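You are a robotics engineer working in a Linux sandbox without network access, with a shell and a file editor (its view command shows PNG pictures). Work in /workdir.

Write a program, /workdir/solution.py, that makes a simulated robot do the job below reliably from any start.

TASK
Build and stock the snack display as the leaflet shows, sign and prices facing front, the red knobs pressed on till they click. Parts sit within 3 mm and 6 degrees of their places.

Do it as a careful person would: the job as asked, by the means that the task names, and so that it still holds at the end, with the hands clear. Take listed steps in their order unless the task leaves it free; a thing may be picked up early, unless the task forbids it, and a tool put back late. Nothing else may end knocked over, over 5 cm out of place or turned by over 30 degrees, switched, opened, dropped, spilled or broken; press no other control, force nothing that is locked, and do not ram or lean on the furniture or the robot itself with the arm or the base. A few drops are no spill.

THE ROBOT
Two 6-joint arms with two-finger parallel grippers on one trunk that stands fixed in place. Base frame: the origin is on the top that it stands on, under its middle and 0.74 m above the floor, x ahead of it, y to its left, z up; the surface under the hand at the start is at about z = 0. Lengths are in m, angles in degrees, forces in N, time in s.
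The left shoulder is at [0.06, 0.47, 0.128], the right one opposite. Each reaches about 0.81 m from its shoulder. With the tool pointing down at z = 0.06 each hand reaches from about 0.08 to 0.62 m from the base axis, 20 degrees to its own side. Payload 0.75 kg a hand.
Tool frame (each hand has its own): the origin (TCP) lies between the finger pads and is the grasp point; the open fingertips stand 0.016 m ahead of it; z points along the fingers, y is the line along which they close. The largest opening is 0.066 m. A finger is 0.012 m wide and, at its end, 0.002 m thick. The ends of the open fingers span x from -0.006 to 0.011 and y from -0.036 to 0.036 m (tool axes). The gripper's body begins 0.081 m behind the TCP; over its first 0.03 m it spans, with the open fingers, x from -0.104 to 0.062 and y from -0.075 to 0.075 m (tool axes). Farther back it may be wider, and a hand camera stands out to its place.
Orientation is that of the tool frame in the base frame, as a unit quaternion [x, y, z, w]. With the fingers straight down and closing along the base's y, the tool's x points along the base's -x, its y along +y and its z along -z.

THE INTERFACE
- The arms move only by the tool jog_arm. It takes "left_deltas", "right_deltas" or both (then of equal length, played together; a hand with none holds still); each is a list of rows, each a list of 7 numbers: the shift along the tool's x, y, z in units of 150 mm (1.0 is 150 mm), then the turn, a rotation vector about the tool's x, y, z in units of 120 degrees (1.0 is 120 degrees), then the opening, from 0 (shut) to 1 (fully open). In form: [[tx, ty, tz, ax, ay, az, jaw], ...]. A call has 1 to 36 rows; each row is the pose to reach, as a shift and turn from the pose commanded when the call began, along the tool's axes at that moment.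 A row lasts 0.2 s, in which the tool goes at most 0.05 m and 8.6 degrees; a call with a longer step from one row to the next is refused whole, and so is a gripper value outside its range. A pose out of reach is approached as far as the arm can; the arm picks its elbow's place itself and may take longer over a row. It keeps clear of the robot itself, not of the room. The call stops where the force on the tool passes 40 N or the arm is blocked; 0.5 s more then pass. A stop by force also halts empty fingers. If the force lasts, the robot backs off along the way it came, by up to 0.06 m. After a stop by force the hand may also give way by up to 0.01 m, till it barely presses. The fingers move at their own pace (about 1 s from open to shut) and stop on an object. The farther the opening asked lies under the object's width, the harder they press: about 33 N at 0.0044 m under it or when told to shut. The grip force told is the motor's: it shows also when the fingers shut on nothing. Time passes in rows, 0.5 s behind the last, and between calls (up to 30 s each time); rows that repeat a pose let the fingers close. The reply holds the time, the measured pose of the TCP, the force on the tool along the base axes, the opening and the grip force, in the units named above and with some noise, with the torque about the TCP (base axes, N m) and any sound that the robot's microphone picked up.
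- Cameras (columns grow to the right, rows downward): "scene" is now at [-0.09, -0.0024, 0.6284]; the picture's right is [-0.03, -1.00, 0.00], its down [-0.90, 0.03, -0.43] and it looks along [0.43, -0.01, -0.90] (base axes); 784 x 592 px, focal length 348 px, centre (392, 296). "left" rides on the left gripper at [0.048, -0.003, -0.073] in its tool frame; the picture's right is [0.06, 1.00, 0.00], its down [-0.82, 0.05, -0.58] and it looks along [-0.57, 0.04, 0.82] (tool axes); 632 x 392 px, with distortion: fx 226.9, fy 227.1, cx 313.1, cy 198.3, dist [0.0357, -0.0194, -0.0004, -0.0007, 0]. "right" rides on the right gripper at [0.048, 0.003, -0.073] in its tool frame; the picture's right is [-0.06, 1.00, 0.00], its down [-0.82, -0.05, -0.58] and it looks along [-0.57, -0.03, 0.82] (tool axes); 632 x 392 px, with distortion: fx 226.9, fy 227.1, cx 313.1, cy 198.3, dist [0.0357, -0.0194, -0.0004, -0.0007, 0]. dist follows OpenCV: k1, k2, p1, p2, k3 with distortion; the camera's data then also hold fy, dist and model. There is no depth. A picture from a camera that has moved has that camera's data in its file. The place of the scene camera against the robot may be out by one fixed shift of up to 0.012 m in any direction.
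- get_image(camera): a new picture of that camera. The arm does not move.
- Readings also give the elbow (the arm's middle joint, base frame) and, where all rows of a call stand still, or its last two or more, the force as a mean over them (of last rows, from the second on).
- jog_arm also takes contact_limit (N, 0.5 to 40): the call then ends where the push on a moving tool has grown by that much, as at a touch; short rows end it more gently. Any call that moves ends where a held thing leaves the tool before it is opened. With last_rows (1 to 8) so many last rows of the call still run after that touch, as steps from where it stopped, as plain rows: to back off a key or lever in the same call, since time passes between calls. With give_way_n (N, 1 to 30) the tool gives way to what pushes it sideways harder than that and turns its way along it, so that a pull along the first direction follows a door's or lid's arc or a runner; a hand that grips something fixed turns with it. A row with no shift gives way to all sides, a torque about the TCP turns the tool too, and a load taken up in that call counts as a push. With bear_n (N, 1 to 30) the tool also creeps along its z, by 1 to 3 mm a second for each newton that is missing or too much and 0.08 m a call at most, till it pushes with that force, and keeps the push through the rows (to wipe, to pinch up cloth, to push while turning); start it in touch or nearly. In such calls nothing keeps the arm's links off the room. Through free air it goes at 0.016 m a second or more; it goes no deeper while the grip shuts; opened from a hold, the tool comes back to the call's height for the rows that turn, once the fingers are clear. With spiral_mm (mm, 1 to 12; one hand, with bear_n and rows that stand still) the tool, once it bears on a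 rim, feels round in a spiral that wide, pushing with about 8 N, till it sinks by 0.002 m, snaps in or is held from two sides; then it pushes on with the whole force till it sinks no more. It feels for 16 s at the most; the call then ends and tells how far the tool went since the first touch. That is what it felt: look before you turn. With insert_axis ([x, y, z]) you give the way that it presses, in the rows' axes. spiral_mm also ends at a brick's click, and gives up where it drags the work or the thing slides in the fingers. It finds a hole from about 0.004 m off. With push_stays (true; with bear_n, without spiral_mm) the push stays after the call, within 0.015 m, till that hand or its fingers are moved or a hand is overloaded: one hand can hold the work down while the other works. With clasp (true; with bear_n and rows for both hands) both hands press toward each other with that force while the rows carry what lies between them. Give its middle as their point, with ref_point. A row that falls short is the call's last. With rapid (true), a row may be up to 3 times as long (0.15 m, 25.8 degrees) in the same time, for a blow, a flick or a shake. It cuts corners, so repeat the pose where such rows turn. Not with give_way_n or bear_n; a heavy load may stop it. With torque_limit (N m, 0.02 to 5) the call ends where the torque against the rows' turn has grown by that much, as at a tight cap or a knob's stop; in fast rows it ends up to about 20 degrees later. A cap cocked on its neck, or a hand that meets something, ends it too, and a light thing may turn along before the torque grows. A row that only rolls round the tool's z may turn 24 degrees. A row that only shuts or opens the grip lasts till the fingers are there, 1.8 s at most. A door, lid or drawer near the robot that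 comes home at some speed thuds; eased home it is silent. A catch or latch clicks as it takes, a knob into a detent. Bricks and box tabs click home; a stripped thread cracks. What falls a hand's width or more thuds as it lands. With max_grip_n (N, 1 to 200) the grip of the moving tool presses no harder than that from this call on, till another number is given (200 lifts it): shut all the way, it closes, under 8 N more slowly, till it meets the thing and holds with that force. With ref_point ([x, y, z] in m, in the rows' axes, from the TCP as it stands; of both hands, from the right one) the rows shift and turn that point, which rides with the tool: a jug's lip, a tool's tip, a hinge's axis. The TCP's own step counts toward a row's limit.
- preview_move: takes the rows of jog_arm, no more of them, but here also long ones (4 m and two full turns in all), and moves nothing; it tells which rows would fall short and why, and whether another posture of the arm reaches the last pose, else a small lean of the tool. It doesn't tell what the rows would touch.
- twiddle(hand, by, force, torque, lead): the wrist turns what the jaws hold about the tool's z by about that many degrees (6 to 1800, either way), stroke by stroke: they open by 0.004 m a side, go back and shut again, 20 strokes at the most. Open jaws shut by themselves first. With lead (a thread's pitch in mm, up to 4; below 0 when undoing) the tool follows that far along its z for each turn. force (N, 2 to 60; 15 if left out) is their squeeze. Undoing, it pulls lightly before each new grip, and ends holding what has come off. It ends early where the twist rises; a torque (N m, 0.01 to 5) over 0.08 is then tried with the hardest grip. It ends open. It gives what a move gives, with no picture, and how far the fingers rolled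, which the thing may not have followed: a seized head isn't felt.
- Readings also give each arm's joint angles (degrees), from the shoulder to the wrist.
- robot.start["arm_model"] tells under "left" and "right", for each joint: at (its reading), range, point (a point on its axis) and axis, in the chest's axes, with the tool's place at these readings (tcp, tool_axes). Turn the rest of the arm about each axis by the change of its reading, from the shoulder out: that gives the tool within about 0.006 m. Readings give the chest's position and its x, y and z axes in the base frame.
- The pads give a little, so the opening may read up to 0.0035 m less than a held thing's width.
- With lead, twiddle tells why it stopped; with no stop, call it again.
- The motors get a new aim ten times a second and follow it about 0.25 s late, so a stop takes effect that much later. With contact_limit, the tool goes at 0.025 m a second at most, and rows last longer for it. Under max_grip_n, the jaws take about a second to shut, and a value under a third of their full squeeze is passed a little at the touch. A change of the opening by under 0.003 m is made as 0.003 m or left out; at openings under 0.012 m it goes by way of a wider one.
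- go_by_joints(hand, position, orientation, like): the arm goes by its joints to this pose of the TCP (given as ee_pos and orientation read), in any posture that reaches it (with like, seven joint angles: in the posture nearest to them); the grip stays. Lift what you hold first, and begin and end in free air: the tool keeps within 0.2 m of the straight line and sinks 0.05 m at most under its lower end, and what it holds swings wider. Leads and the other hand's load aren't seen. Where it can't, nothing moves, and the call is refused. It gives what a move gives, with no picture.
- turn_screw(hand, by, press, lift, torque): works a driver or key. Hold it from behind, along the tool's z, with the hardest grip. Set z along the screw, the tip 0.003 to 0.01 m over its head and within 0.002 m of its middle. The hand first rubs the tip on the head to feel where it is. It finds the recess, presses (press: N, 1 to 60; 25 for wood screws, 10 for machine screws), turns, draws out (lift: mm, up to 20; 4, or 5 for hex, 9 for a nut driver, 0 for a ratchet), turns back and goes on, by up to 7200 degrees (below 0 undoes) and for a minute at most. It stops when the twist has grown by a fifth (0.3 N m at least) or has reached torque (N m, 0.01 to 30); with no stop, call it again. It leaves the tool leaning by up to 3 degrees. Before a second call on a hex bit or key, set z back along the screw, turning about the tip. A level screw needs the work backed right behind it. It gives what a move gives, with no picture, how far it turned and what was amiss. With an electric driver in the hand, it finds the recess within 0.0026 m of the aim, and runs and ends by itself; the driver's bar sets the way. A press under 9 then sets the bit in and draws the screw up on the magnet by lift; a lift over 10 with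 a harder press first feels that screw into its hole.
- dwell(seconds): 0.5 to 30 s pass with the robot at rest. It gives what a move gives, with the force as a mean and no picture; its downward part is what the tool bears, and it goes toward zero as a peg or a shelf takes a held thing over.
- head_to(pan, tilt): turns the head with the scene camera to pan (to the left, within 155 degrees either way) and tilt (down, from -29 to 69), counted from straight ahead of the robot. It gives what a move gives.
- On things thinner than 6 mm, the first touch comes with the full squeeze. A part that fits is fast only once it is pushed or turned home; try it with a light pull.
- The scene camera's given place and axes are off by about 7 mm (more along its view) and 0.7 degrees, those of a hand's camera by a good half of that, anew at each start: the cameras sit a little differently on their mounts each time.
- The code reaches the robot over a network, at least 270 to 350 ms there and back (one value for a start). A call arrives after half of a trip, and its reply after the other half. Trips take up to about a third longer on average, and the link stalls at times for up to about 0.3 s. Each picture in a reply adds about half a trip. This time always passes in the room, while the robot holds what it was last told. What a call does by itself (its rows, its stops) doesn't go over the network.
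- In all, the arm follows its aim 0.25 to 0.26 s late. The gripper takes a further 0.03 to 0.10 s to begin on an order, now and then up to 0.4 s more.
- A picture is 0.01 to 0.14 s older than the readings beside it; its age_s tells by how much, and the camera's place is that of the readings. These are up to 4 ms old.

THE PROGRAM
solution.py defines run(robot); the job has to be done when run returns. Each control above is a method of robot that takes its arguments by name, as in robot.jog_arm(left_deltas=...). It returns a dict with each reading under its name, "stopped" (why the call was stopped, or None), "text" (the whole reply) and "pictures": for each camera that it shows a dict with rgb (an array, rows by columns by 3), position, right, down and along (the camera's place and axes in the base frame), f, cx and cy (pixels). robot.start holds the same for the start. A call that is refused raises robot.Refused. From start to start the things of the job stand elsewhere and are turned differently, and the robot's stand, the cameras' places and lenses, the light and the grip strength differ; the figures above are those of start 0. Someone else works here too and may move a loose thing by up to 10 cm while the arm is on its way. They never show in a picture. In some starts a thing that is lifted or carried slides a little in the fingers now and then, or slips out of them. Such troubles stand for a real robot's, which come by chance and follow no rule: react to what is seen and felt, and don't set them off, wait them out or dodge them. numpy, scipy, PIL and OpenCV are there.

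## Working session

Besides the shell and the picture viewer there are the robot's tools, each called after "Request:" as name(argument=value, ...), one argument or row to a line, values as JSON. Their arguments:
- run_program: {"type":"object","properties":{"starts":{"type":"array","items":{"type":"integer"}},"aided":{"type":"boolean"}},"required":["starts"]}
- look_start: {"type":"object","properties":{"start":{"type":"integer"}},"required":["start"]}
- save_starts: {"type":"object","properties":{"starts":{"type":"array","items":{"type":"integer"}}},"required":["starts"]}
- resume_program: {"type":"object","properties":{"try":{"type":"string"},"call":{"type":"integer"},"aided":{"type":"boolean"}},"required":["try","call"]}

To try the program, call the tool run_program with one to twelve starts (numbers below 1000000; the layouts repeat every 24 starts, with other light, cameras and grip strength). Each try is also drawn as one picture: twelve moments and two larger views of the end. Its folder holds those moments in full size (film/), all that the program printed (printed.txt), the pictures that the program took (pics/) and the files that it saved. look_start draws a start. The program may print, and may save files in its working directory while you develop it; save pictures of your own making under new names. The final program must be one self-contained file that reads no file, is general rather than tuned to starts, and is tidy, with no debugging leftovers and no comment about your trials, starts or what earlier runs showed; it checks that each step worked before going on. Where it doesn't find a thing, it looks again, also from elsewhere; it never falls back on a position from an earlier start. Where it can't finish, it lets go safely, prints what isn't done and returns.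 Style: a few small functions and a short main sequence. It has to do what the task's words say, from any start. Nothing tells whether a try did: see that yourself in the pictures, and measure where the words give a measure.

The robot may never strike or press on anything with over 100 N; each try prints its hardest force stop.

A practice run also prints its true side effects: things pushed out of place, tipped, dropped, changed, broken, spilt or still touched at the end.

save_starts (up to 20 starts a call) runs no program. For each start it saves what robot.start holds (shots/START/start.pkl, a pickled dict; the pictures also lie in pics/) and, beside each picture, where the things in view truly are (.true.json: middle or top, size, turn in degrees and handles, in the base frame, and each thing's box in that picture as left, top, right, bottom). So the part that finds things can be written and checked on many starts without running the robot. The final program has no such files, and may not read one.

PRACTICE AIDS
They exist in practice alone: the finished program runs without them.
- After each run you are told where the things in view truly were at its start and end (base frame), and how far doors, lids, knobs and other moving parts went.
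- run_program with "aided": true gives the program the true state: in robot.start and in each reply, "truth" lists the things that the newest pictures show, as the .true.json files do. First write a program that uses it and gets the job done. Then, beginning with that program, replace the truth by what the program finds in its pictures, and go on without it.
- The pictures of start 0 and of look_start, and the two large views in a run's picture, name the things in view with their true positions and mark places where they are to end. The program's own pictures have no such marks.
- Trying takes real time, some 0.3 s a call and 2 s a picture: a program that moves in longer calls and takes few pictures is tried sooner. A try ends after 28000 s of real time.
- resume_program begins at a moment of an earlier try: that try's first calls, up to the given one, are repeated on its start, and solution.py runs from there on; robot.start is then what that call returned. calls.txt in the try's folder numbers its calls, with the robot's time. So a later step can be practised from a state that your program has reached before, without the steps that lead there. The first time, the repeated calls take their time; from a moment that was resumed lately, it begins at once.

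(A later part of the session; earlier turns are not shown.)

```bash
cd /workdir && cat src/e_world.py
```

```text
# ---------------------------------------------------------------- the things in the room, and the survey that finds them

def balls(rows):
    return np.array(rows, float) * MM


PALM_BALLS = balls([(-2, y, -92, 21) for y in (-60, -36, -12, 12, 36, 60)] + [
    (-14, 0, -113, 31), (20, 0, -97, 12), (34, 0, -85, 9), (52, 0, -82, 13), (-74, 0, -112, 29), (-98, 0, -112, 28),
    (-50, 0, -122, 22), (-5, 0, -155, 40), (0, 0, -200, 42)])
FINGER_BALLS = balls([(x, 1, 15, 1) for x in (1, 5, 9.5)] + [(x, 2.9, 8, 2.3) for x in (-1, 4.5, 10)]
                     + [(x, 5, 0, 3.5) for x in (-2.5, 4, 10.5)] + [(x, 7.5, -10, 5) for x in (-5, 3, 11)]
                     + [(x, 10.8, -22, 7) for x in (-7.5, 2, 11.5)] + [(x, 14, -35, 9.5) for x in (-11, 1, 12)]
                     + [(x, 18, z, 13) for x in (-16, 0, 15) for z in (-52, -68)])
BODY_BLOCKS = np.array([post(45, 0, 30), post(38, 0, 700)]
                       + [b for s in (-1, 1) for b in (post(101, 0, 75, 60, s * 470), post(70, 0, 165, 60, s * 470), block(160, 110, 0, 60, -70, s * 470))])
RESTING = {kind: [np.eye(4)] + [spin(axis, angle * DEG) for axis, angle in others] for kind, others in {
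    'plinth': (), 'mast': [(X, 91)], 'header': [(X, 90)], 'knob': [(X, 82)], 'riser': [(X, 90)],
    'shelf': [(X, 90)], 'bag': [(X, 90), (Y, 90)], 'tag': [(X, 90), (Y, 90)]}.items()}


# Half the thickness, a printed and a bare patch (x and z, mm) of the front, and the mix of colours that the ink raises.
PRINTS = {'tag': (7, (np.r_[-11:12:2], (18, 20, 22, 24)), (np.r_[-11:12:2], (7, 9, 11))),
          'header': (3, (np.r_[-44:45:4], (37, 40, 43, 46)), (np.r_[-80:-61:3, 62:81:3], (41, 44, 47)))}
INKS = {'yellow': (1, -1, 0), 'pink': (-1, 1, 0), 'green': (0, -1, 1), 'blue': (1, 0, -1)}
LOOK_ALIKES = {'pink': ('pink', 'red'), 'red': ('pink', 'red'), 'yellow': ('yellow', 'tan', 'pink'), 'tan': ('yellow', 'tan')}
SLIP = np.diag(np.square([4 * MM, 0.5 * MM, 4 * MM, 1.5 * DEG, 6 * DEG, 1.5 * DEG]))
PALM = slice(len(PALM_BALLS))
FINGERS, LINKS = slice(PALM.stop, PALM.stop + 2 * len(FINGER_BALLS)), slice(-11, -2)
COARSE = [0, 5, 9, 11, 13, 14, -6, -8, -10]


def finger_frames(width):
    return [shift(y=width / 2), np.diag([1.0, -1, 1, 1]) @ shift(y=width / 2)]


def arm_balls(side, q, width):
    """Middles and radii of balls that hold an arm; the palm's come first, then the fingers', then the links'."""
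    frames = links(side, q)
    hand = np.vstack([PALM_BALLS[:, :3]] + [carry(T, FINGER_BALLS[:, :3]) for T in finger_frames(width)])
    forearm, upper = np.outer(np.linspace(0, 0.26, 7), [0, 0, 1]), np.outer([0.29, 0.22, 0.15, 0.08], [0, 0, 1])
    return (np.concatenate([carry(frames[-1], hand), carry(frames[2], forearm), carry(frames[1], upper)], -2),
            np.r_[PALM_BALLS[:, 3], FINGER_BALLS[:, 3], FINGER_BALLS[:, 3], np.full(11, 0.04)])


def lay(shape, T):
    """Shifts a turned shape so that it rests on the table, its middle over the origin."""
    middle = carry(T, shape.middle[None])[0]
    return shift(-middle[X], -middle[Y], -carry(T, shape.corners)[:, Z].min()) @ T


class Camera(Frame):
    def __init__(self, belief, parent, data, cov):
        self.nominal = (inv(parent.pose()) if parent else np.eye(4)) @ pose_of_picture(data)
        super().__init__(belief, parent, self.nominal, cov)
        self.view, self.gains = View(data, self), []


class World:
    def __init__(self, joints, pictures):
        self.belief = belief = Filter()
        self.tools = {side: Tool(belief, side, joints[side]) for side in SIDES}
        self.widths = dict.fromkeys(SIDES, OPENING)
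        self.cameras = {side: Camera(belief, tool, pictures[side], doubt(3, 4, 0.4, 0.4)) for side, tool in self.tools.items()}
        self.cameras['scene'] = Camera(belief, None, pictures['scene'], doubt(8, 10, 0.7, 0.7))
        self.parts = [Part(belief, *entry) for entry in KIT]
        self.plinth, self.leaflet, self.wall, self.rearranged = self.parts[0], None, None, False

    def known(self, but=()):
        return [part for part in self.parts if part.known and part not in but]

    def loose(self):
        return [part for part in self.known() if not part.parent]

    def floor(self):
        """The height that hands have to travel at, as parts not yet found may stand anywhere."""
        return max([0.075] + [part.shape.corners[:, Z].max() for part in self.parts if not part.known])

    def picture(self, name, data):
        camera = self.cameras[name]
        picture = Picture(data, camera)
        if camera.parent:
            camera.parent.move_to(inverse(name, pose_of_picture(data) @ inv(camera.nominal)))
        else:
            camera.local, camera.nominal = pose_of_picture(data) @ inv(camera.nominal) @ camera.local, pose_of_picture(data)
            self.cover_robot(picture)
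        return picture

    def align_camera(self, picture):
        """Finds how a hand's camera sits on its mount, from the outline of the fingers."""
        tool = picture.camera.parent
        M, rows, cov = self.belief.relation(tool, picture.camera)
        fit = Fit(picture, fingers(self.widths[tool.side]), 'dark', M, cov + doubt(1.5, 1.5, 0.2, 0.2))
        if fit.count and fit.edges > 0.7:
            damping = np.linalg.inv(np.eye(6) + fit.information @ doubt(0.5, 0.5, 0.5, 0.5))
            self.belief.update(rows, damping @ fit.information, damping @ fit.pull)

    def cover_robot(self, picture):
        """Marks the pixels of the scene picture that the robot may fill."""
        M = inv(picture.camera.pose())
        for side, tool in self.tools.items():
            middles, radii = arm_balls(side, tool.q, self.widths[side])
            for seen, radius in zip(carry(M, middles), radii):
                if seen[Z] > 0.1:
                    cv2.circle(picture.covered, picture.project(seen).astype(int), int(picture.focal * (radius + 0.012) / seen[Z]), 1, -1)
        for x, y, z, dx, dy, dz, radius in np.delete(BODY_BLOCKS, 1, 0):
            corners = faces_of(prism(rect(2 * dx, 2 * dy, x, y, radius) / MM, 0, 2 * dz / MM))[0].reshape(-1, 3)
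            cv2.fillConvexPoly(picture.covered, cv2.convexHull(picture.project(carry(M, corners)).astype(np.int32)), 1)

    def screens(self, picture, part, reach=0.4):
        """The convex solids that may stand between the camera and a part."""
        C, found = picture.camera.pose(), []
        for other in self.known([part]):
            N = inv(other.pose()) @ C
            if norm(other.middle() - part.middle()) < reach:
                axes = np.vstack([np.eye(3), -np.eye(3)])
                found += [(np.c_[axes, axes @ b[:3] + np.tile(b[3:6], 2)], N, -0.4 * MM) for b in other.shape.blocks]
        tool = picture.camera.parent
        if tool:
            found += [(planes, picture.camera.local, 0.7 * MM) for planes in fingers(self.widths[tool.side], True).planes]
        return found

    def outline(self, view, part):
        return Outline(view, part.shape, inv(view.camera.pose()) @ part.pose(), self.screens(view, part))

    def sight(self, side, T, parts, points):
        """How much of the parts a hand's camera would see around each of the points, with the hand at T."""
        tool = self.tools[side]
        here, tool.q = tool.q, tool.reading_for(T)
        seen = np.vstack([carry(part.pose(), self.outline(self.cameras[side].view, part).points) for part in parts])
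        tool.q = here
        return np.exp(-norm(seen - points[:, None]) / (35 * MM)).sum(1)

    def fit(self, picture, part):
        M, _, cov = self.belief.relation(part, picture.camera)
        return Fit(picture, part.shape, part.colour, M, cov, self.screens(picture, part))

    def thorough_fit(self, picture, part):
        """Allows that the part has slid, in the fingers or on the table, or that the hand is off, where that makes for a much better fit."""
        fit, tool = self.fit(picture, part), picture.camera.parent
        if part.parent is tool:
            excuses = [(part, SLIP, tool.pose()), (part, 4 * SLIP, tool.pose())]
        else:
            excuses = [(tool, doubt(2, 2, 0.5, 0.5), tool.pose())]
            if not part.parent and part is not self.plinth and fit.shown > 0.5:
                excuses.append((part, doubt(5, 0, 0, 10), shift(*part.middle())))
        for frame, cov, axes in excuses:
            if fit.merit < 0.74:
                before = self.belief.cov.copy()
                frame.loosen(cov, axes)
                if (wider := self.fit(picture, part)).merit > fit.merit + 0.07:
                    fit = wider
                else:
                    self.belief.cov = before
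        return fit

    def accept(self, picture, part, fit):
        self.belief.update(self.belief.relation(part, picture.camera)[1], fit.information, fit.pull)
        if part.kind in PRINTS and not part.parent and picture.camera.parent:
            self.read(picture, part)

    def ink(self, picture, part, T):
        """How much more ink the face in view has where the print would be than where it would not, with the part at T."""
        M, (y, *patches), inks = inv(picture.camera.pose()) @ T, PRINTS[part.kind], []
        for xs, zs in patches:
            seen = carry(M, np.stack(np.meshgrid(xs, np.sign(inv(M)[Y, 3]) * y, zs), -1).reshape(-1, 3) * MM)
            shown = picture.shows(picture.project(seen))
            for planes, N, margin in self.screens(picture, part):
                shown &= ~behind(planes, N[:3, 3], carry(N, seen), margin + 2 * MM)
            if shown.mean() < 0.6:
                return np.nan
            inks.append(np.log(lookup(picture.rgb, picture.project(seen[shown])[None])[0].mean(0) + 8) @ INKS[part.colour])
        return inks[0] - inks[1]

    def read(self, picture, part):
        """Counts a vote on which face is the printed one; a part that has had a fall may also be upside down."""
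        eye, inverted = (inv(part.pose()) @ picture.camera.pose())[:3, 3], shift(*2 * part.shape.middle) @ spin(Y, np.pi)
        squareness, ink = abs(unit(eye - part.shape.middle)[Y]), self.ink(picture, part, part.pose())
        if squareness < 0.25 or np.isnan(ink):
            return
        if part.maybe_inverted and (other := self.ink(picture, part, part.pose() @ inverted)) > max(ink, 0.13):
            part.turn(inverted)
            ink = other
        part.maybe_inverted &= ink < 0.13
        part.print_votes -= np.sign(eye[Y]) * np.clip(ink / 0.09 - 1, -1, 1) * min(0.16 * squareness / (eye @ eye), 1.5)
        if part.print_votes < 0:
            part.print_votes *= -1
            part.turn(spin(Z, np.pi))

    def track(self, picture, subjects=()):
        """Fits the known parts in view; tells for each whether it is there, or leaves it out where the picture cannot tell."""
        views, verdicts = [], {}
        for part in self.known():
            outline = self.outline(picture, part)
            if len(outline) > 15 and (part in subjects or len(outline) > min(0.3 * outline.whole, 80)):
                views.append((len(outline) * (2 if part in subjects else 1), part))
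        parts = [part for _, part in sorted(views, key=lambda view: -view[0])]
        parts = [part for k, part in enumerate(parts) if k < 8 or part in subjects or not picture.camera.parent]
        for part in parts + [part for part in parts if part in subjects]:
            if not verdicts.get(part) and (verdict := self.confirm(picture, part, part in subjects and picture.camera.parent)) is not None:
                verdicts[part] = verdict
        return verdicts

    def confirm(self, picture, part, thorough=False):
        """Takes in the fit of a part if it is there, and tells how clear that is; None where the picture cannot tell."""
        fit = (self.thorough_fit if thorough else self.fit)(picture, part)
        if fit.count and fit.edges > (0.42 if fit.paint > 0.25 or part.kind == 'plinth' else 0.58) and fit.surprise < 40:
            self.accept(picture, part, fit)
            part.missed *= fit.count < 45
            return fit.edges * min(1, 0.5 + fit.shown)
        if fit.count > 25 and fit.shown > 0.2:
            part.missed += fit.edges + fit.paint / 2 < 0.5
            return False
        return None


def on_table(picture, pixels):
    C = picture.camera.pose()
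    rays = np.c_[(pixels - picture.centre) / picture.focal, np.ones(len(pixels))] @ C[:3, :3].T
    return C[:3, 3] - rays * C[Z, 3] / rays[:, 2:]


def find_leaflet(world, picture):
    """Fits a white sheet that leans back on its long edge, and returns the pixels of the ends of that edge with the lean."""
    def pixels(sheets, points):
        x, y, turn, lean, width = sheets.T
        T = inv(picture.camera.pose()) @ shift(x, y) @ spin(Z, turn - 90 * DEG) @ spin(X, -lean)
        return picture.project(carry(T, width[:, None, None] * np.c_[points[:, 0], 0 * points[:, 0], points[:, 1] + 0.355]))

    def whiteness(sheets, *rings):
        at = pixels(sheets, np.vstack(rings))
        return np.where(picture.shows(at), lookup(white, at), 0.4).mean(1)

    def ring(grown):
        corners = rect(1 + 2 * grown, 0.71 + 2 * grown)
        return np.linspace(corners, np.roll(corners, 1, 0), 14).reshape(-1, 2)

    white = picture.tint('white').copy()
    for part in world.known():
        erase(white, picture, part.hulls(), 0.4 * (part is not world.plinth))
    usual, leeway = np.array([0.5, 0, 0, 30 * DEG, 0.41]), np.array([0.08, 0.3, 5 * DEG, 4 * DEG, 0.015])
    mean, spread = np.zeros(5), np.eye(5)
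    for band in np.geomspace(0.12, 0.012, 10):
        cloud = RANDOM.multivariate_normal(mean, spread, 1500, method='cholesky')
        sheets = usual + cloud * leeway
        marks = whiteness(sheets, ring(-band), ring(-band / 2), ring(-0.15)) - whiteness(sheets, ring(band / 2), ring(band))
        best = cloud[np.argsort(0.004 * (cloud ** 2).sum(1) - marks)[:50]]
        mean, spread = best.mean(0), 1.5 * np.cov(best.T) + 0.1 * spread
    if marks.max() < 0.25:
        return None
    sheet = usual + mean * leeway
    return pixels(sheet[None], np.array([[-0.5, -0.355], [0.5, -0.355]]))[0], sheet[3]


def leaflet_block(world):
    """The pose and block that hold the leaning leaflet."""
    foot, lean = world.leaflet
    left, right = on_table(world.cameras['scene'].view, foot)
    T = shift(*(left + right) / 2) @ spin(Z, np.arctan2(*(right - left)[1::-1])) @ spin(X, 3 * DEG - lean)
    return T, block(norm(right - left) / MM + 16, 150, -5, 320, y=72)


def find_wall(picture):
    """The pixel straight ahead where the table ends at the wall."""
    ahead, aside = np.meshgrid(np.arange(0.5, 0.9, 0.002), np.linspace(-0.5, 0.5, 51))
    pixels = picture.project(carry(inv(picture.camera.pose()), np.stack([ahead, aside, 0 * ahead], -1)))
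    return pixels[len(pixels) // 2, np.cumsum(lookup(picture.tint('table'), pixels).mean(0) - 0.15).argmax()]


def wall_block(world):
    return shift(*on_table(world.cameras['scene'].view, world.wall[None])[0]), block(400, 2000, 0, 1000, x=195)


def free_table(world, step):
    """A grid over the table top."""
    grid = np.stack(np.meshgrid(np.arange(-0.08, 0.72, step), np.arange(-0.62, 0.62, step), [0]), -1).reshape(-1, 3)
    if world.leaflet:
        T, b = leaflet_block(world)
        local = carry(inv(T), grid)
        grid = grid[(abs(local[:, X]) > b[3] + 0.2 * local[:, Y]) | (local[:, Y] < -0.012)]
    return grid


def likely_poses(picture, evidence, shape, rest, grid):
    """The places and turns on the table in which the shape, resting in a given way, covers the most evidence."""
    M, rest, found, chosen = inv(picture.camera.pose()), lay(shape, rest), [], []
    samples = shape.points[RANDOM.choice(len(shape.points), 60)] * 0.85 + shape.middle * 0.15
    evidence = evidence - 0.8 * cv2.blur(evidence.clip(0), (int(1500 * np.ptp(shape.corners, axis=0)[Y]) + 15,) * 2)
    middles = picture.project(carry(M, grid + carry(rest, shape.middle[None])))
    near = lookup(cv2.dilate(cv2.blur(evidence, (3, 3)), np.ones((9, 9))), middles[:len(middles) // 2 * 2].reshape(2, -1, 2)).ravel() > 0.2
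    places = RANDOM.permutation(grid[:len(near)][near & picture.shows(middles[:len(near)])])[:2500]
    turns = np.arange(0, (1, 360, 180)[shape.turns if rest[Z, Z] > 0.9 else 1], 10) * DEG
    for T in spin(Z, turns) @ rest if len(places) else ():
        pixels = picture.project(carry(M, places[:, None] + carry(T, samples)))
        marks = (lookup(evidence, pixels) * picture.shows(pixels)).mean(1)
        found += [(marks[i], shift(*places[i]) @ T) for i in np.argsort(-marks)[:60]]
    for mark, T in sorted(found, key=lambda entry: -entry[0]):
        if mark < 0.02 or len(chosen) == 6:
            break
        if all(norm(carry(T, shape.middle[None]) - carry(U, shape.middle[None])) > 0.018 or norm(step_of(inv(U) @ T)[3:]) > 25 * DEG for U in chosen):
            chosen.append(T)
    return chosen if rest[Z, Z] > 0.9 else chosen[:4] + [T @ inv(rest) @ spin(Z, np.pi) @ rest for T in chosen[:4]]


def erase(image, picture, hulls, value=0):
    for hull in hulls:
        ring = cv2.convexHull(picture.project(carry(inv(picture.camera.pose()), hull)).round().astype(np.int32))
        cv2.fillConvexPoly(image, ring, value)
        cv2.polylines(image, [ring], True, value, 3)


def ground(world, points):
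    """The height of the table or of the plinth under points."""
    over = abs(carry(inv(world.plinth.pose()), points)[:, :2]) < world.plinth.shape.blocks[0, 3:5]
    return over.all(1) * world.plinth.known * PLATE * MM


def unexplained(world, picture, part):
    """How much each pixel looks like the part, and is not taken up by another part or by the leaflet's paper."""
    evidence = (picture.tint(part.colour) - picture.tint('table')).clip(0)
    for other in world.known([part]):
        if not part.doubted or part.colour in LOOK_ALIKES.get(other.colour, [other.colour]):
            erase(evidence, picture, other.hulls())
    if world.leaflet and part.colour == 'white':
        T, b = leaflet_block(world)
        erase(evidence, picture, [carry(T, np.array([(x, 0, z) for x in (-b[3], b[3]) for z in (0, 2 * b[5])]))])
    return evidence


def resting_poses(world, picture, evidence, part):
    """Where the part may stand on the table or on the plinth; a doubted part may have tipped over."""
    grid = free_table(world, 0.008 if part is world.plinth else 0.004)
    if part.known and not (part.doubted and picture.camera.parent):
        grid = grid[norm(grid - part.middle() * [1, 1, 0]) < 0.14]
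    if part is not world.plinth:
        grid[:, Z] = ground(world, grid)
    for rest in RESTING[part.kind][:None if part.doubted else 1]:
        for T in likely_poses(picture, evidence + (picture.tint(part.colour) - picture.tint('table')).clip(None, 0), part.shape, rest, grid):
            yield T @ spin(Z, np.pi * (part is world.plinth and part.known and T[:3, X] @ part.pose()[:3, X] < 0))


def leaning_poses(picture, evidence, shape):
    """Poses, turned any way, in which the shape reaches as far to all sides as one of the largest blots of evidence does."""
    _, labels, sizes, middles = cv2.connectedComponentsWithStats(cv2.morphologyEx(np.uint8(evidence > 0.5), cv2.MORPH_CLOSE, np.ones((7, 7))))
    turns, compass = motion(np.c_[np.zeros((4000, 3)), Rotation.random(4000, RANDOM).as_rotvec()]), disc(1, corners=16)
    corners = carry(turns, shape.corners[::1 + len(shape.corners) // 120] - shape.middle)
    for blot in 1 + np.argsort(-sizes[1:, -1])[:min(3, np.sum(sizes[1:, -1] > 200))]:
        reach = (np.argwhere(labels == blot)[:, ::-1] @ compass.T).max(0)
        pixels, depths = np.tile(middles[blot], (len(turns), 1)), np.full((len(turns), 1), 0.25)
        for _ in range(4):
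            at = np.c_[(pixels - picture.centre) / picture.focal, np.ones(len(turns))] * depths
            misses = (picture.project(corners + at[:, None]) @ compass.T).max(1) - reach
            pixels, depths = pixels - misses @ compass / 8, depths * (1 + misses.mean(1, keepdims=True) / reach.mean())
        poses = picture.camera.pose() @ shift(*at.T) @ turns @ shift(*-shape.middle)
        costs = abs(misses).mean(1) / reach.mean() + (abs(carry(poses, shape.outline)[..., Z].min(1) - 0.015) - 0.03).clip(0) * 5
        for _ in range(8):
            if costs[k := costs.argmin()] < 0.12:
                yield poses[k]
            costs[(poses[:, :3, Z] @ poses[k, :3, Z] > 0.93) & (abs(poses[:, :3, X] @ poses[k, :3, X]) > 0.93 * bool(shape.turns))] = np.inf


def sightings(world, picture, part):
    """Fits of the part to what is unexplained in a picture, each with a mark; a doubted part may lean on something."""
    evidence, screens = unexplained(world, picture, part), world.screens(picture, part, np.inf)
    C, _, shaky = world.belief.relation(picture.camera, None)
    guesses = [(T, doubt(4, 1, 0.4, 7), 1) for T in resting_poses(world, picture, evidence, part)]
    if part.doubted and picture.camera.parent and part is not world.plinth:
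        guesses += [(T, doubt(5, 5, 8, 8), 0.9) for T in leaning_poses(picture, evidence, part.shape)]
    for T, cov, odds in guesses:
        A, B = adjoint(inv(T) @ shift(*carry(T, part.shape.middle[None])[0])), adjoint(inv(T) @ C)
        fit = Fit(picture, part.shape, part.colour, inv(C) @ T, A @ cov @ A.T + B @ shaky @ B.T / 2, screens, 200)
        if fit.count and fit.outline.outer.any():
            fresh = lookup(evidence, (fit.outline.pixels - 2 * fit.outline.normals)[None])[0][fit.outline.outer].mean()
            yield odds * fit.edges * min(1, 1.5 * fresh) * min(1, 0.4 + fit.shown), fit, odds < 1


def lay_near(world, part, T):
    """The resting pose nearest to T."""
    rest = min((lay(part.shape, R) for R in RESTING[part.kind]), key=lambda R: norm(R[Z, :3] - T[Z, :3]))
    turn, middle = T[:3, :3] @ rest[:3, :3].T, carry(T, part.shape.middle[None])
    return shift(*middle[0, :2], 0 if part is world.plinth else ground(world, middle)[0]) @ spin(Z, np.arctan2(turn[Y, X], turn[X, X])) @ rest


def detect(world, picture, part, least=0.45):
    """Looks for a part anywhere on the table, and tells how clear the find is. A part thought to be in the same place is not."""
    found = [entry for entry in sightings(world, picture, part) if entry[0] >= least]
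    if not found:
        return 0
    mark, fit, leans = max(found, key=lambda entry: entry[0] + 0.12 * np.log(entry[1].count))
    T = picture.camera.pose() @ fit.pose
    part.stand(T if leans else lay_near(world, part, T), doubt(30, 15, 10, 20) if leans else doubt(30, 0.2, 0.15, 20))
    world.accept(picture, part, retarget(fit, inv(picture.camera.pose()) @ part.pose()))
    room = Room([(part.pose(), b) for b in part.shape.blocks])
    for other in world.loose():
        if other not in (part, world.plinth) and room.gaps(carry(other.pose(), other.shape.points)).min() < -5 * MM:
            other.known = False
    world.rearranged = True
    return mark


def retarget(fit, M):
    """States a fit's finding relative to another prior pose."""
    fit.pull = fit.pull - fit.information @ (fit.step - step_of(inv(M) @ fit.pose))
    return fit
```

```bash
cd /workdir && cat src/f_plan.py
```

```text
# ---------------------------------------------------------------- planning: grips, places to regrip, and ways between them

LIFT, PICK_PLAY, PUT_PLAY, REGRIP, FAR_FETCHED = 35 * MM, 7 * MM, 2.5 * MM, 2.5, 50
ALIKE = {kind: spin(Z, np.arange(0, 360, 360 if kind in PRINTS else 180 if shape.turns else 7.5) * DEG) for kind, shape in SHAPES.items()}


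class Grip:
    """A pose of the tool on a part, with the fingers' opening there, and how far back they are clear of the part."""

    def __init__(self, kind, pose, width, cost):
        self.pose, self.width, self.cost = pose, width, cost
        points = carry(inv(pose), SHAPES[kind].points)
        between = abs(points[:, X] - 2 * MM) < 10 * MM - 0.3 * points[:, Z].clip(-0.06, 0)
        self.back = np.clip(26 * MM - points[between, Z].min(), 25 * MM, 60 * MM)
        self.sound = np.all(Room([(inv(pose), b) for b in SHAPES[kind].blocks]).gaps(PALM_BALLS[:, :3]) > PALM_BALLS[:, 3] + 4 * MM)


def hold(width, spots, ahead, headings, leans, cost=0.0, best=0, blind=99):
    """Grips that pinch the spots (x, z) with the fingers' point ahead of the TCP.

    With a lean above 0 the camera is on top, and from the lean called blind on it cannot see the part's foot.
    """
    return [(shift(x * MM, 0, z * MM) @ spin(Z, heading * DEG) @ spin(Y, np.pi + lean * DEG) @ shift(-2 * MM, 0, -ahead * MM),
             width * MM, cost + ((lean - best) / 50) ** 2 + 3 * (lean >= blind)) for x, z in spots for heading in headings for lean in leans]


def both(x, z):
    return [(-x, z), (x, z)]


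LEANS, SLIGHT = range(-60, 61, 10), range(-30, 31, 10)
HOLDS = {
    'mast': hold(18, [(0, 75), (0, 100), (0, 130)], 0, [0], range(40, 91, 10), best=60)
            + hold(18, [(0, 130)], 0, [0], range(-70, -39, 10), 2, best=-50) + hold(12, [(0, 195)], 0, [0], LEANS, 8),
    'header': hold(6, [(0, 40)], 0, [0, 180], LEANS) + hold(6, both(35, 40), 0, [0, 180], LEANS, 0.3) + hold(6, both(65, 40), 0, [0, 180], LEANS, 1),
    'knob': hold(27, [(0, 18.5)], 3, [0], range(-30, 61, 10), best=-10, blind=10) + hold(27, [(0, 18.5)], 3, [0], (-60, -50, -40), 3, best=-10),
    'riser': hold(28, [(0, 30)], 3, [0], LEANS),
    'shelf': hold(40, [(0, 16)], 5, [0], LEANS) + hold(40, both(33, 16), 5, [0], LEANS, 0.3) + hold(40, both(66, 16), 5, [0], LEANS, 3)
             + hold(13, both(33, 20), 8, [90], SLIGHT, 1) + hold(27.5, both(106.25, 20), 8, [90], SLIGHT, 4),
    'bag': hold(52, [(0, 45), (0, 56)], 5, [90], LEANS, blind=20) + hold(52, [(0, 68)], 8, [90], LEANS, 0.5, blind=20)
           + hold(26, [(0, 33)], 5, [0], LEANS, 0.7, blind=10) + hold(3.3, [(0, 76.5)], 11, [0], range(-50, 51, 10), 6, blind=10),
    'tag': hold(36, [(0, 25)], 8, [90, 270], LEANS, blind=20) + hold(36, [(0, 27)], 11, [90, 270], range(-15, 11, 5), 0.5)
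           + hold(14, [(0, 25)], 8, [0, 180], LEANS, 0.3),
}
# Shallow grips, for parts that lie on their sides.
HOLDS['mast'] += hold(18, [(0, 100), (0, 130)], 10, [0], (-70, -60, 50, 60, 70, 80, 90), 4, best=60)
HOLDS['knob'] += hold(27, [(0, 18.5)], 8, [0], (-60, -40, -20, 20, 40, 50), 4)
HOLDS['tag'] += hold(36, [(0, 22)], 13, [90, 270], (-60, -50, 40, 50), 3)
# Grips from all round, that can only lay a fallen part down anew.
AROUND = range(-165, 181, 15)
RESCUES = {'mast': hold(18, [(0, 75), (0, 100)], 10, [0], AROUND), 'header': [], 'knob': hold(27, [(0, 18.5)], 8, [0], AROUND),
           'riser': hold(28, [(0, 22)], 8, [0], AROUND), 'shelf': hold(27.5, both(106.25, 20), 8, [90], (-50, -40, 40, 50)),
           'bag': hold(52, [(0, 25), (0, 45)], 9, [90], AROUND) + hold(26, [(0, 25)], 5, [0], AROUND),
           'tag': hold(36, [(0, 16)], 12, [90, 270], AROUND) + hold(14, [(0, 16)], 8, [0, 180], AROUND)}


def opening_for(width, play):
    return min(width + 2 * play, OPENING)


class Room:
    """The blocks that a moving arm has to keep clear of."""

    def __init__(self, placed):
        blocks = np.array([b for _, b in placed])
        self.frames = inv(np.array([T for T, _ in placed]) @ shift(*blocks[:, :3].T)).astype(np.float32)
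        self.halves, self.radii = blocks[:, None, 3:6].astype(np.float32), blocks[:, 6:].astype(np.float32)

    @classmethod
    def of(cls, world, but=()):
        placed = [(np.eye(4), b) for b in BODY_BLOCKS] + [(part.pose(), b) for part in world.known(but) for b in part.shape.blocks]
        return cls(placed + [make(world) for make, seen in ((leaflet_block, world.leaflet), (wall_block, world.wall)) if seen is not None])

    def distances(self, points, chosen):
        beyond = abs(carry(self.frames[chosen], points.astype(np.float32))) - self.halves[chosen]
        x, y, z = beyond[..., X] + self.radii[chosen], beyond[..., Y] + self.radii[chosen], beyond[..., Z]
        flat = np.hypot(x.clip(0), y.clip(0)) + np.minimum(np.maximum(x, y), 0) - self.radii[chosen]
        return np.hypot(flat.clip(0), z.clip(0)) + np.minimum(np.maximum(flat, z), 0)

    def gaps(self, points):
        """How far each point is from the nearest block, as long as that is under 0.08 m."""
        flat = points.reshape(-1, 3)
        middle = flat.mean(0)
        near = self.distances(middle[None], slice(None))[:, 0] < norm(flat - middle).max() + 0.08
        return self.distances(flat, near).min(0, initial=1).reshape(points.shape[:-1])


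def arm_gaps(room, side, q, width, floor=0.0):
    """The least gap of the palm and links, and that of the fingers."""
    middles, radii = arm_balls(side, q, width)
    gaps = [np.minimum(room.gaps(middles[..., k, :]), middles[..., k, Z] - floor) - radii[k] for k in (PALM, FINGERS, LINKS)]
    return np.minimum(gaps[0].min(-1), gaps[2].min(-1)), gaps[1].min(-1)


def widest_play(world, side, part, grip):
    """How far the fingers can open where they stand, and still back out freely."""
    room, q = Room.of(world, [part]), inverse(side, world.tools[side].pose() @ shift(z=-np.linspace(0, grip.back, 4)))
    plays = [play for play in np.arange(3, 9) * MM if arm_gaps(room, side, q, opening_for(grip.width, play))[1].min() > 1.5 * MM]
    return max(plays, default=PUT_PLAY)


def strain(q):
    """Grows towards the ends of the joints' ranges, and has no end beyond them."""
    near = np.exp(-np.minimum(q - JOINT_LOW, JOINT_HIGH - q).clip(-AT_A_PINCH) / (np.array([3, 5, 10, 10, 8, 10]) * DEG)).sum(-1)
    return np.where(within_limits(q), near, np.inf)


BODY, SHYNESS = Room([(np.eye(4), b) for b in BODY_BLOCKS]), 13 * MM
GRIPS, RESCUE_GRIPS = ({kind: [grip for grip in (Grip(kind, *entry) for entry in entries) if grip.sound] for kind, entries in table.items()}
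                       for table in (HOLDS, RESCUES))


class Use:
    """How a hand takes or leaves a part at a place: with which grip, from which side of the part, and at what cost."""

    def __init__(self, side, grip, turn=None, cost=np.inf):
        self.side, self.grip, self.turn, self.cost = side, grip, turn, cost


def readings(world, side, T):
    tool = world.tools[side]
    return inverse(side, T) - tool.offsets(tool.q)


def rate(world, room, part, place, side, grip, rise=LIFT, play=PICK_PLAY):
    """The best way to use a grip at a place: free and easy on the joints, also on the ways back and up, and with a view of the foot."""
    T = place @ ALIKE[part.kind] @ grip.pose
    stations = np.stack([T, T @ shift(z=-grip.back / 2), T @ shift(z=-grip.back), shift(z=rise / 2) @ T, shift(z=rise) @ T], 1)
    q = readings(world, side, stations)
    costs = strain(q).max(1) + np.where(np.ptp(q, axis=1).max(1) < 60 * DEG, 0, np.inf)
    chosen = np.argsort(costs)[:np.isfinite(costs).sum()][:24]
    if not len(chosen):
        return Use(side, grip)
    palm, tips = (gaps.min(1) for gaps in arm_gaps(room, side, inverse(side, stations[chosen]), opening_for(grip.width, play)))
    own = np.minimum(*arm_gaps(BODY, side, q[chosen, :4:3], opening_for(grip.width, play), -1)).min(1) - SHYNESS
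    crowding = np.exp(-abs(palm) / (10 * MM)) + np.exp(-abs(tips) / (2 * MM)) + np.exp(-own.clip(-8 * MM) / (5 * MM))
    eyes, foot = (stations[chosen, ::3] @ world.cameras[side].local)[..., None, :3, 3], place[:3, 3] + [0, 0, rise - 8 * MM]
    hidden = np.mean(room.gaps(foot + (eyes - foot) * np.linspace(0.3, 0.9, 12)[:, None]).min(-1) < 3 * MM, 1)
    costs = np.where((palm > 3 * MM) & (tips > 0), costs[chosen] + 3 * crowding + 3 * hidden, np.inf)
    return Use(side, grip, ALIKE[part.kind][chosen[costs.argmin()]], costs.min())


def guess(world, room, part, places, side, grip):
    """Roughly what rate would find at each of many places; a few balls stand for the arm."""
    q = readings(world, side, places[:, None] @ ALIKE[part.kind][::1 + len(ALIKE[part.kind]) // 8] @ grip.pose)
    costs = strain(q) + 0.3 * RANDOM.random(q.shape[:-1])
    q, costs = q[np.arange(len(q)), costs.argmin(1)], costs.min(1)
    if (reached := np.isfinite(costs)).any():
        middles, radii = arm_balls(side, q[reached], grip.width)
        gaps = np.minimum(room.gaps(middles[:, COARSE]), middles[:, COARSE, Z]) - radii[COARSE]
        costs[reached] += 3 * np.exp(-gaps.min(1).clip(-25 * MM) / (10 * MM))
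    return costs


# The half sizes of what enters (mm), how far the part is tipped about y and x as it does, and how far it keeps off the wall (mm; below 0 over a pin).
ROUND = [(1, 0), (0.7, 0.7), (0, 1)]
TIPS = {'mast': (12, 12, 12 * np.array(ROUND), 1.5), 'header': (6, 6, [(0, 17)], -1.4), 'knob': (6, 6, 16 * np.array(ROUND), -1.5),
        'riser': (3, 3, 10 * np.array(ROUND), -0.5), 'shelf': (3, 3, [(0, 9)], -0.5), 'bag': (26, 13, [(5, 11)], 1.8), 'tag': (18, 7, [(7, 15)], 1.5)}
HEIGHTS = np.array([9, 4.5, 2, -1, -3.5, -6, -9])


def entry(kind, x, y):
    """A way into a seat, as poses over its mouth: the lowest point dips in beside the wall, leans on it, and the part rights itself."""
    half_x, half_y, _, margin = TIPS[kind]
    boxy = kind in ('bag', 'tag')
    tip = np.interp(HEIGHTS, [-9, 4.5, 9], [0, 1.5, 1.7]) * DEG
    aside = margin * np.interp(HEIGHTS, [-9, -4, 0, 4.5, 9], [0, 0.8, -1, -2.5, -2.5])[:, None] * (np.sign if boxy else unit)(np.array([x, y]))
    drop = tip * norm(np.array([half_x * x, half_y * y])) * (1.4 if boxy else 1)
    return shift(*aside.T * MM, (HEIGHTS + drop + (kind == 'knob') * (HEIGHTS > -5) * 2) * MM) @ motion(np.outer(tip, [0, 0, 0, -y, x, 0]))


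def best_entries(world, side, part, width, place):
    """Entries that are easy on the joints, turn none of them back, and keep clear; place gives the hand's poses for them."""
    room, rated = Room.of(world, [part]), []
    top = part.shape.outline[part.shape.outline[:, Z] > 20 * MM]
    tips = sorted({(s * x, t * y) for x, y in TIPS[part.kind][2] for s in (-1, 1) for t in (-1, 1)})
    for (x, y), scale in itertools.product(tips, (1, 0.6, 0.2)):
        way = entry(part.kind, x * scale, y * scale)
        poses = place(way)
        q = readings(world, side, poses)
        palm, pads = arm_gaps(room, side, inverse(side, poses), width)
        if within_limits(q).all() and palm.min() > -MM:
            near = min(pads.min(), room.gaps(carry(poses[:3] @ part.local, top)).min() if part.kind != 'header' else 1)
            steps = np.diff(q[:5], axis=0)
            wavering = Arm.SLACK / DEG @ np.exp(-(steps * np.sign(steps.sum(0))).min(0).clip(0) / (0.2 * DEG))
            rated.append((strain(q).max() + 3 * np.exp(-palm.min() / (10 * MM)) + 3 * np.exp(-near / (2 * MM)) + wavering - 3 * scale, way))
    if not rated:
        raise Trouble(f'the {side} arm cannot tip the {part} into its place')
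    rated.sort(key=lambda option: option[0])
    return [way for cost, way in rated[:4] if cost < rated[0][0] + 1.5]


class Move:
    """One hand takes the part, and leaves it at its seat or at a spot on the table."""

    def __init__(self, cost, take, leave, spot=None):
        self.cost, self.side, self.grip, self.pick_turn, self.put_turn, self.spot = cost, take.side, take.grip, take.turn, leave.turn, spot


def cheapest(options):
    return min(options, key=lambda option: option.cost)


def wear(part, side, grip):
    """The cost of a grip for being like those that have failed on the part."""
    return sum(count * np.exp(-norm(step_of(inv(failed.pose) @ grip.pose)) / 0.3) for (hand, failed), count in part.tried.items() if hand == side)


def ways_to_take(world, room, part, grips=GRIPS):
    takes = [rate(world, room, part, part.pose(), side, grip) for side in SIDES for grip in grips[part.kind]]
    for take in takes:
        take.cost += 0.3 * take.grip.cost + wear(part, take.side, take.grip)
    return takes


def plan_move(world, part, goal, rise, later=None):
    """The next move that gets a part to its goal, by way of a free spot on the table if no one grip suits both ends.

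    With later, the room as it will be at the part's turn, the move ends at a spot where the part can wait for that.
    """
    room = Room.of(world, [part])
    takes = ways_to_take(world, room, part)
    leaves = [rate(world, later or room, part, goal, take.side, take.grip, rise, PUT_PLAY) for take in takes]
    for leave in leaves:
        leave.cost = 2 * leave.cost + 0.7 * leave.grip.cost + wear(part, leave.side, leave.grip)
    if np.isinf(cheapest(leaves).cost):
        raise Trouble(f'no hand can bring the {part} to its place')
    unread = np.inf if later else 30 * (part.maybe_inverted and fallen(part))
    best = cheapest(Move(unread + take.cost + leave.cost, take, leave) for take, leave in zip(takes, leaves))
    for _ in range(4):
        if best.cost > cheapest(takes).cost + cheapest(leaves).cost + REGRIP + 1.5:
            best = cheapest([best] + regrips(world, (room, later or room), part, takes, leaves))
        if best.cost < FAR_FETCHED:
            break
    if np.isinf(best.cost) and fallen(part):
        best = cheapest([best] + tumbles(world, room, part))
    if np.isinf(best.cost):
        raise Trouble(f'no hand can take the {part} any further')
    return best


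def fallen(part):
    return part.pose()[Z, Z] < 0.9


def tumbles(world, room, part):
    """Moves that lay a fallen part down where one of the usual grips can stand it up."""
    takes, moves = ways_to_take(world, room, part, RESCUE_GRIPS), []
    for rest in RESTING[part.kind][1:] * 2:
        steep = [grip for grip in GRIPS[part.kind] if (rest @ ALIKE[part.kind] @ grip.pose)[:, Z, Z].min() < -0.45]
        usual = [Use(side, grip, cost=0.3 * grip.cost + REGRIP) for side in SIDES for grip in steep]
        moves += regrips(world, (room, room), part, takes, usual, lay(part.shape, rest))
    return moves


def regrips(world, rooms, part, takes, leaves, rest=np.eye(4)):
    """Moves to free spots, each with the cost of going on from there; a spot that leads no further is a last resort."""
    spots, ends = free_spots(world, rooms, part, rest), []
    for room, uses in zip(rooms, (takes, leaves)):
        uses = sorted((use for use in uses if np.isfinite(use.cost)), key=lambda use: use.cost)[:60]
        if not uses:
            return []
        ends.append((uses, np.array([use.cost + guess(world, room, part, spots, use.side, use.grip) for use in uses])))
    detour = FAR_FETCHED + 20 * norm(spots[:, :3, 3] - world.plinth.middle())
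    hopes = ends[0][1].min(0) + np.minimum(ends[1][1].min(0), detour) + RANDOM.exponential(0.5, len(spots))
    moves = []
    for k in np.argsort(hopes)[:min(14, np.isfinite(hopes).sum())]:
        best = []
        for room, (uses, costs) in zip(rooms, ends):
            rated = [(uses[i], rate(world, room, part, spots[k], uses[i].side, uses[i].grip)) for i in np.argsort(costs[:, k] + RANDOM.random(len(uses)))[:7]]
            best.append(min(((far.cost + here.cost, far, here) for far, here in rated), key=lambda entry: entry[0]))
        moves.append(Move(best[0][0] + REGRIP + min(best[1][0], detour[k]), *best[0][1:], spots[k]))
    return moves


def plan_rest(world, part, takes, rest=np.eye(4), shun=None):
    """A move that leaves a part on the table, well away from the point to shun."""
    room, moves = Room.of(world, [part]), []
    spots = free_spots(world, [room], part, rest)
    if shun is not None:
        spots = spots[norm(spots[:, :3, 3] - shun) > 0.2]
    for take in takes:
        costs = guess(world, room, part, spots, take.side, take.grip) + RANDOM.random(len(spots))
        for spot in spots[np.argsort(costs)[:25]]:
            leave = rate(world, room, part, spot, take.side, take.grip)
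            moves.append(Move(take.cost + leave.cost, take, leave, spot))
    if not any(np.isfinite(move.cost) for move in moves):
        raise Trouble(f'there is no room to put the {part} down')
    return cheapest(moves)


def plan_riddance(world, part, use):
    """A move that empties a hand: the part is left upright if the way it lies in the fingers allows that, else as nearly so as can be."""
    swings = motion(np.outer([0, 12, -12, 35, -35], np.r_[0, 0, 0, use.grip.pose[:3, Y]]) * DEG)
    for k, rest in enumerate([np.eye(4), *swings, *RESTING[part.kind][1:], *inv(np.array(RESTING[part.kind][1:]))]):
        with contextlib.suppress(Trouble):
            return plan_rest(world, part, [use], shift(z=5 * MM * bool(k)) @ lay(part.shape, rest))
    raise Trouble(f'there is no room to put the {part} down')


def move_away(world, parts, point):
    """The first of the parts that can be moved well away from a point, with that move."""
    for part in parts:
        takes = sorted(ways_to_take(world, Room.of(world, [part]), part), key=lambda take: take.cost)
        with contextlib.suppress(Trouble):
            return part, plan_rest(world, part, takes[:5], shun=point)
    return None


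def neighbours(world, point, but):
    """The loose parts near a point, the nearest first."""
    distances = {part: norm(carry(part.pose(), part.shape.outline) - point).min() for part in world.loose() if part not in (world.plinth, *but)}
    return sorted((part for part in distances if distances[part] < 0.18), key=distances.get)


def make_room(world, part):
    """Returns a loose neighbour that makes a part hard to take, with a move that gets it out of the way."""
    def effort(*gone):
        return cheapest(ways_to_take(world, Room.of(world, [part, *gone]), part)).cost

    near = neighbours(world, part.middle(), [part])
    if (now := effort()) > 6 and effort(*near) < now - 2:
        return move_away(world, sorted(near, key=effort), part.middle())
    return None


def free_spots(world, rooms, part, rest, count=400):
    """Poses of the part resting on the table with free room around it, drawn mostly from where both arms reach."""
    grid = free_table(world, 0.01)
    grid = grid[(grid[:, X] > 0.05) & (grid[:, X] < 0.6) & (abs(grid[:, Y]) < 0.44)]
    grid = grid[np.argsort(abs(grid[:, Y]) - RANDOM.gumbel(0, 0.1, len(grid)))[:4 * count]]
    spots = shift(*grid.T) @ spin(Z, RANDOM.uniform(0, 2 * np.pi, len(grid))) @ rest
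    foot = part.shape.outline[carry(rest, part.shape.outline)[:, Z] < 12 * MM][::2]
    return spots[np.min([room.gaps(carry(spots, foot)) for room in rooms], (0, 2)) > 15 * MM][:count]


def viewpoints(world, side, target, count, sides=()):
    """Easy, free poses of the hand, well apart, from which its camera sees a point ahead of the fingers, from one of the given sides."""
    turns = spin(Z, RANDOM.uniform(0, 2 * np.pi, 600)) @ spin(Y, np.pi + RANDOM.uniform(-50, 40, 600) * DEG)
    T = shift(*target) @ turns @ shift(x=-0.005, z=-RANDOM.uniform(0.045, 0.175, 600) - world.floor())
    room, q = Room.of(world), inverse(side, T)
    T, q = T[strain(q) < 0.7], q[strain(q) < 0.7]
    clear = np.minimum(*arm_gaps(room, side, q, OPENING, world.floor())) > 45 * MM if len(q) else []
    T, q, chosen = T[clear], q[clear], []
    rays = unit((T @ world.cameras[side].local)[:, :3, 3] - target)
    hidden = room.gaps(target + rays[:, None] * np.arange(0.045, 0.2, 0.008)[:, None]).min(1) < 0 if len(q) else 0
    costs = strain(q) + 0.2 * norm(q - world.tools[side].q) + 3 * norm(T[:, :3, 3] - target) + 2 * (1 + T[:, Z, Z]) + 2 * hidden
    if len(sides):
        costs += 4 * np.maximum(0, 0.65 - (rays @ np.transpose(sides)).max(1))
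    for _ in range(min(count, len(q))):
        chosen.append(costs.argmin())
        costs = costs + 3 * np.exp(-norm(q - q[chosen[-1]]) / (45 * DEG))
    return T[chosen]


class Route:
    """Finds a way through the joints' space that keeps the arm and its load clear of everything."""

    def __init__(self, world, side, width, load=None, barred=(), floor=0.0):
        self.side, self.width, self.floor, self.room = side, width, floor, Room.of(world, [load])
        self.offsets = world.tools[side].offsets(world.tools[side].q)
        self.barred, self.margin = np.reshape(barred, (-1, 6)) + self.offsets, 25 * MM
        self.cargo = carry(load.local, load.shape.outline) if load else None

    def gaps(self, q):
        """For each posture, the least gap to the things in the room, and the height over the floor."""
        middles, radii = arm_balls(self.side, q, self.width)
        middles, radii = middles[:, :LINKS.stop], radii[:LINKS.stop]
        gaps, heights = (self.room.gaps(middles) - radii).min(1), (middles[..., Z] - radii).min(1)
        if self.cargo is not None:
            points = carry(forward(self.side, q), self.cargo)
            gaps, heights = np.minimum(gaps, self.room.gaps(points).min(1)), np.minimum(heights, points[..., Z].min(1) + min(self.floor, 0.03))
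        return np.c_[gaps, heights - self.floor]

    def free(self, a, b):
        q = np.linspace(a, b, 2 + int(abs((b - a) * [1, 1, 0.9, 0.5, 0.5, 0.3]).sum() / (2.2 * DEG)))
        if np.any(norm(q[:, None] - self.barred) < self.berths):
            return False
        for some in (q[len(q) // 2:][:1], *np.array_split(q, 1 + len(q) // 12)):
            tips = forward(self.side, some)[:, :3, 3]
            needed = np.min([gap + 0.25 * norm(tips - end)[:, None] - 0.002 for end, gap in self.ends], 0).clip(None, self.margin)
            if np.any(self.gaps(some) < needed):
                return False
        return True

    def way_out(self, q):
        """The straight way from a posture till the hand is well clear: upward with a load, else back along the fingers."""
        direction = -forward(self.side, q)[:3, Z] if self.cargo is None else np.eye(3)[Z]
        path = inverse(self.side, shift(*np.outer(np.arange(0, 0.14, 0.01), direction).T) @ forward(self.side, q))
        easy = excess(path[1:] - self.offsets) < max(0, excess(q - self.offsets) + 0.5 * DEG)
        path = path[:np.argmin(np.r_[True, easy & (abs(np.diff(path, axis=0)).max(1) < 12 * DEG), False])]
        gaps = self.gaps(path).clip(None, 0.8 * self.margin)
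        marks = gaps[:np.argmax(np.r_[np.any(gaps < gaps[0].clip(None, 4 * MM) - 2 * MM, 1), True])] @ [1, 0.3]
        return list(path[:1 + np.argmax(marks > marks.max() - MM)])

    def detour(self, trees):
        """A random posture near those that the trees have reached, or between them; mostly higher and drawn in."""
        start, goal = (tree[int(len(tree) * RANDOM.random() ** 2)][-1] for tree in trees)
        while True:
            share = RANDOM.choice([0, 1, RANDOM.random()])
            q = start + share * (goal - start)
            if RANDOM.random() < 0.5:
                q = inverse(self.side, shift(*RANDOM.normal([0, 0.02 * SIDES[self.side], 0.07], 0.05)) @ forward(self.side, q))
            else:
                q = q + RANDOM.normal([0, -14, 0, 0, 0, 0], [10, 12, 15, 15, 15, 15]) * DEG
            if within_limits(q := np.minimum(q - self.offsets, JOINT_HIGH - 0.5 * DEG)):
                return q + self.offsets

    def shorten(self, path):
        for k in range(len(path) - 2, 0, -1):
            if self.free(path[k - 1], path[k + 1]):
                del path[k]
        return path

    def between(self, start, goal):
        """Grows a tree from each end till they meet, with less margin the longer that takes; returns the waypoints after start."""
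        self.ends = [(forward(self.side, q)[:3, 3], self.gaps(q[None])[0]) for q in (start, goal)]
        self.berths = (0.8 * np.minimum(norm(self.barred - start), norm(self.barred - goal))).clip(None, 20 * DEG)
        if self.free(start, goal):
            return [goal]
        trees, found = ([[start]], [[goal]]), []
        for attempt in range(1200):
            q, joined, self.margin = self.detour(trees), [], np.interp(attempt, [150, 900], [25 * MM, 9 * MM])
            for tree in trees:
                nearest = sorted(tree, key=lambda branch: length(branch + [q]) + norm(branch[-1] - q))[:3]
                joined.append(next((branch for branch in nearest if self.free(branch[-1], q)), None))
                tree += [joined[-1] + [q]] if joined[-1] else []
            if all(joined):
                found.append(joined[0] + [q] + joined[1][::-1])
            if len(found) > 2 or (found and attempt > 40):
                return self.shorten(min(found, key=length))[1:]
        raise Trouble(f'the {self.side} arm finds no free way')


def length(path):
    return norm(np.diff(path, axis=0)).sum()
```

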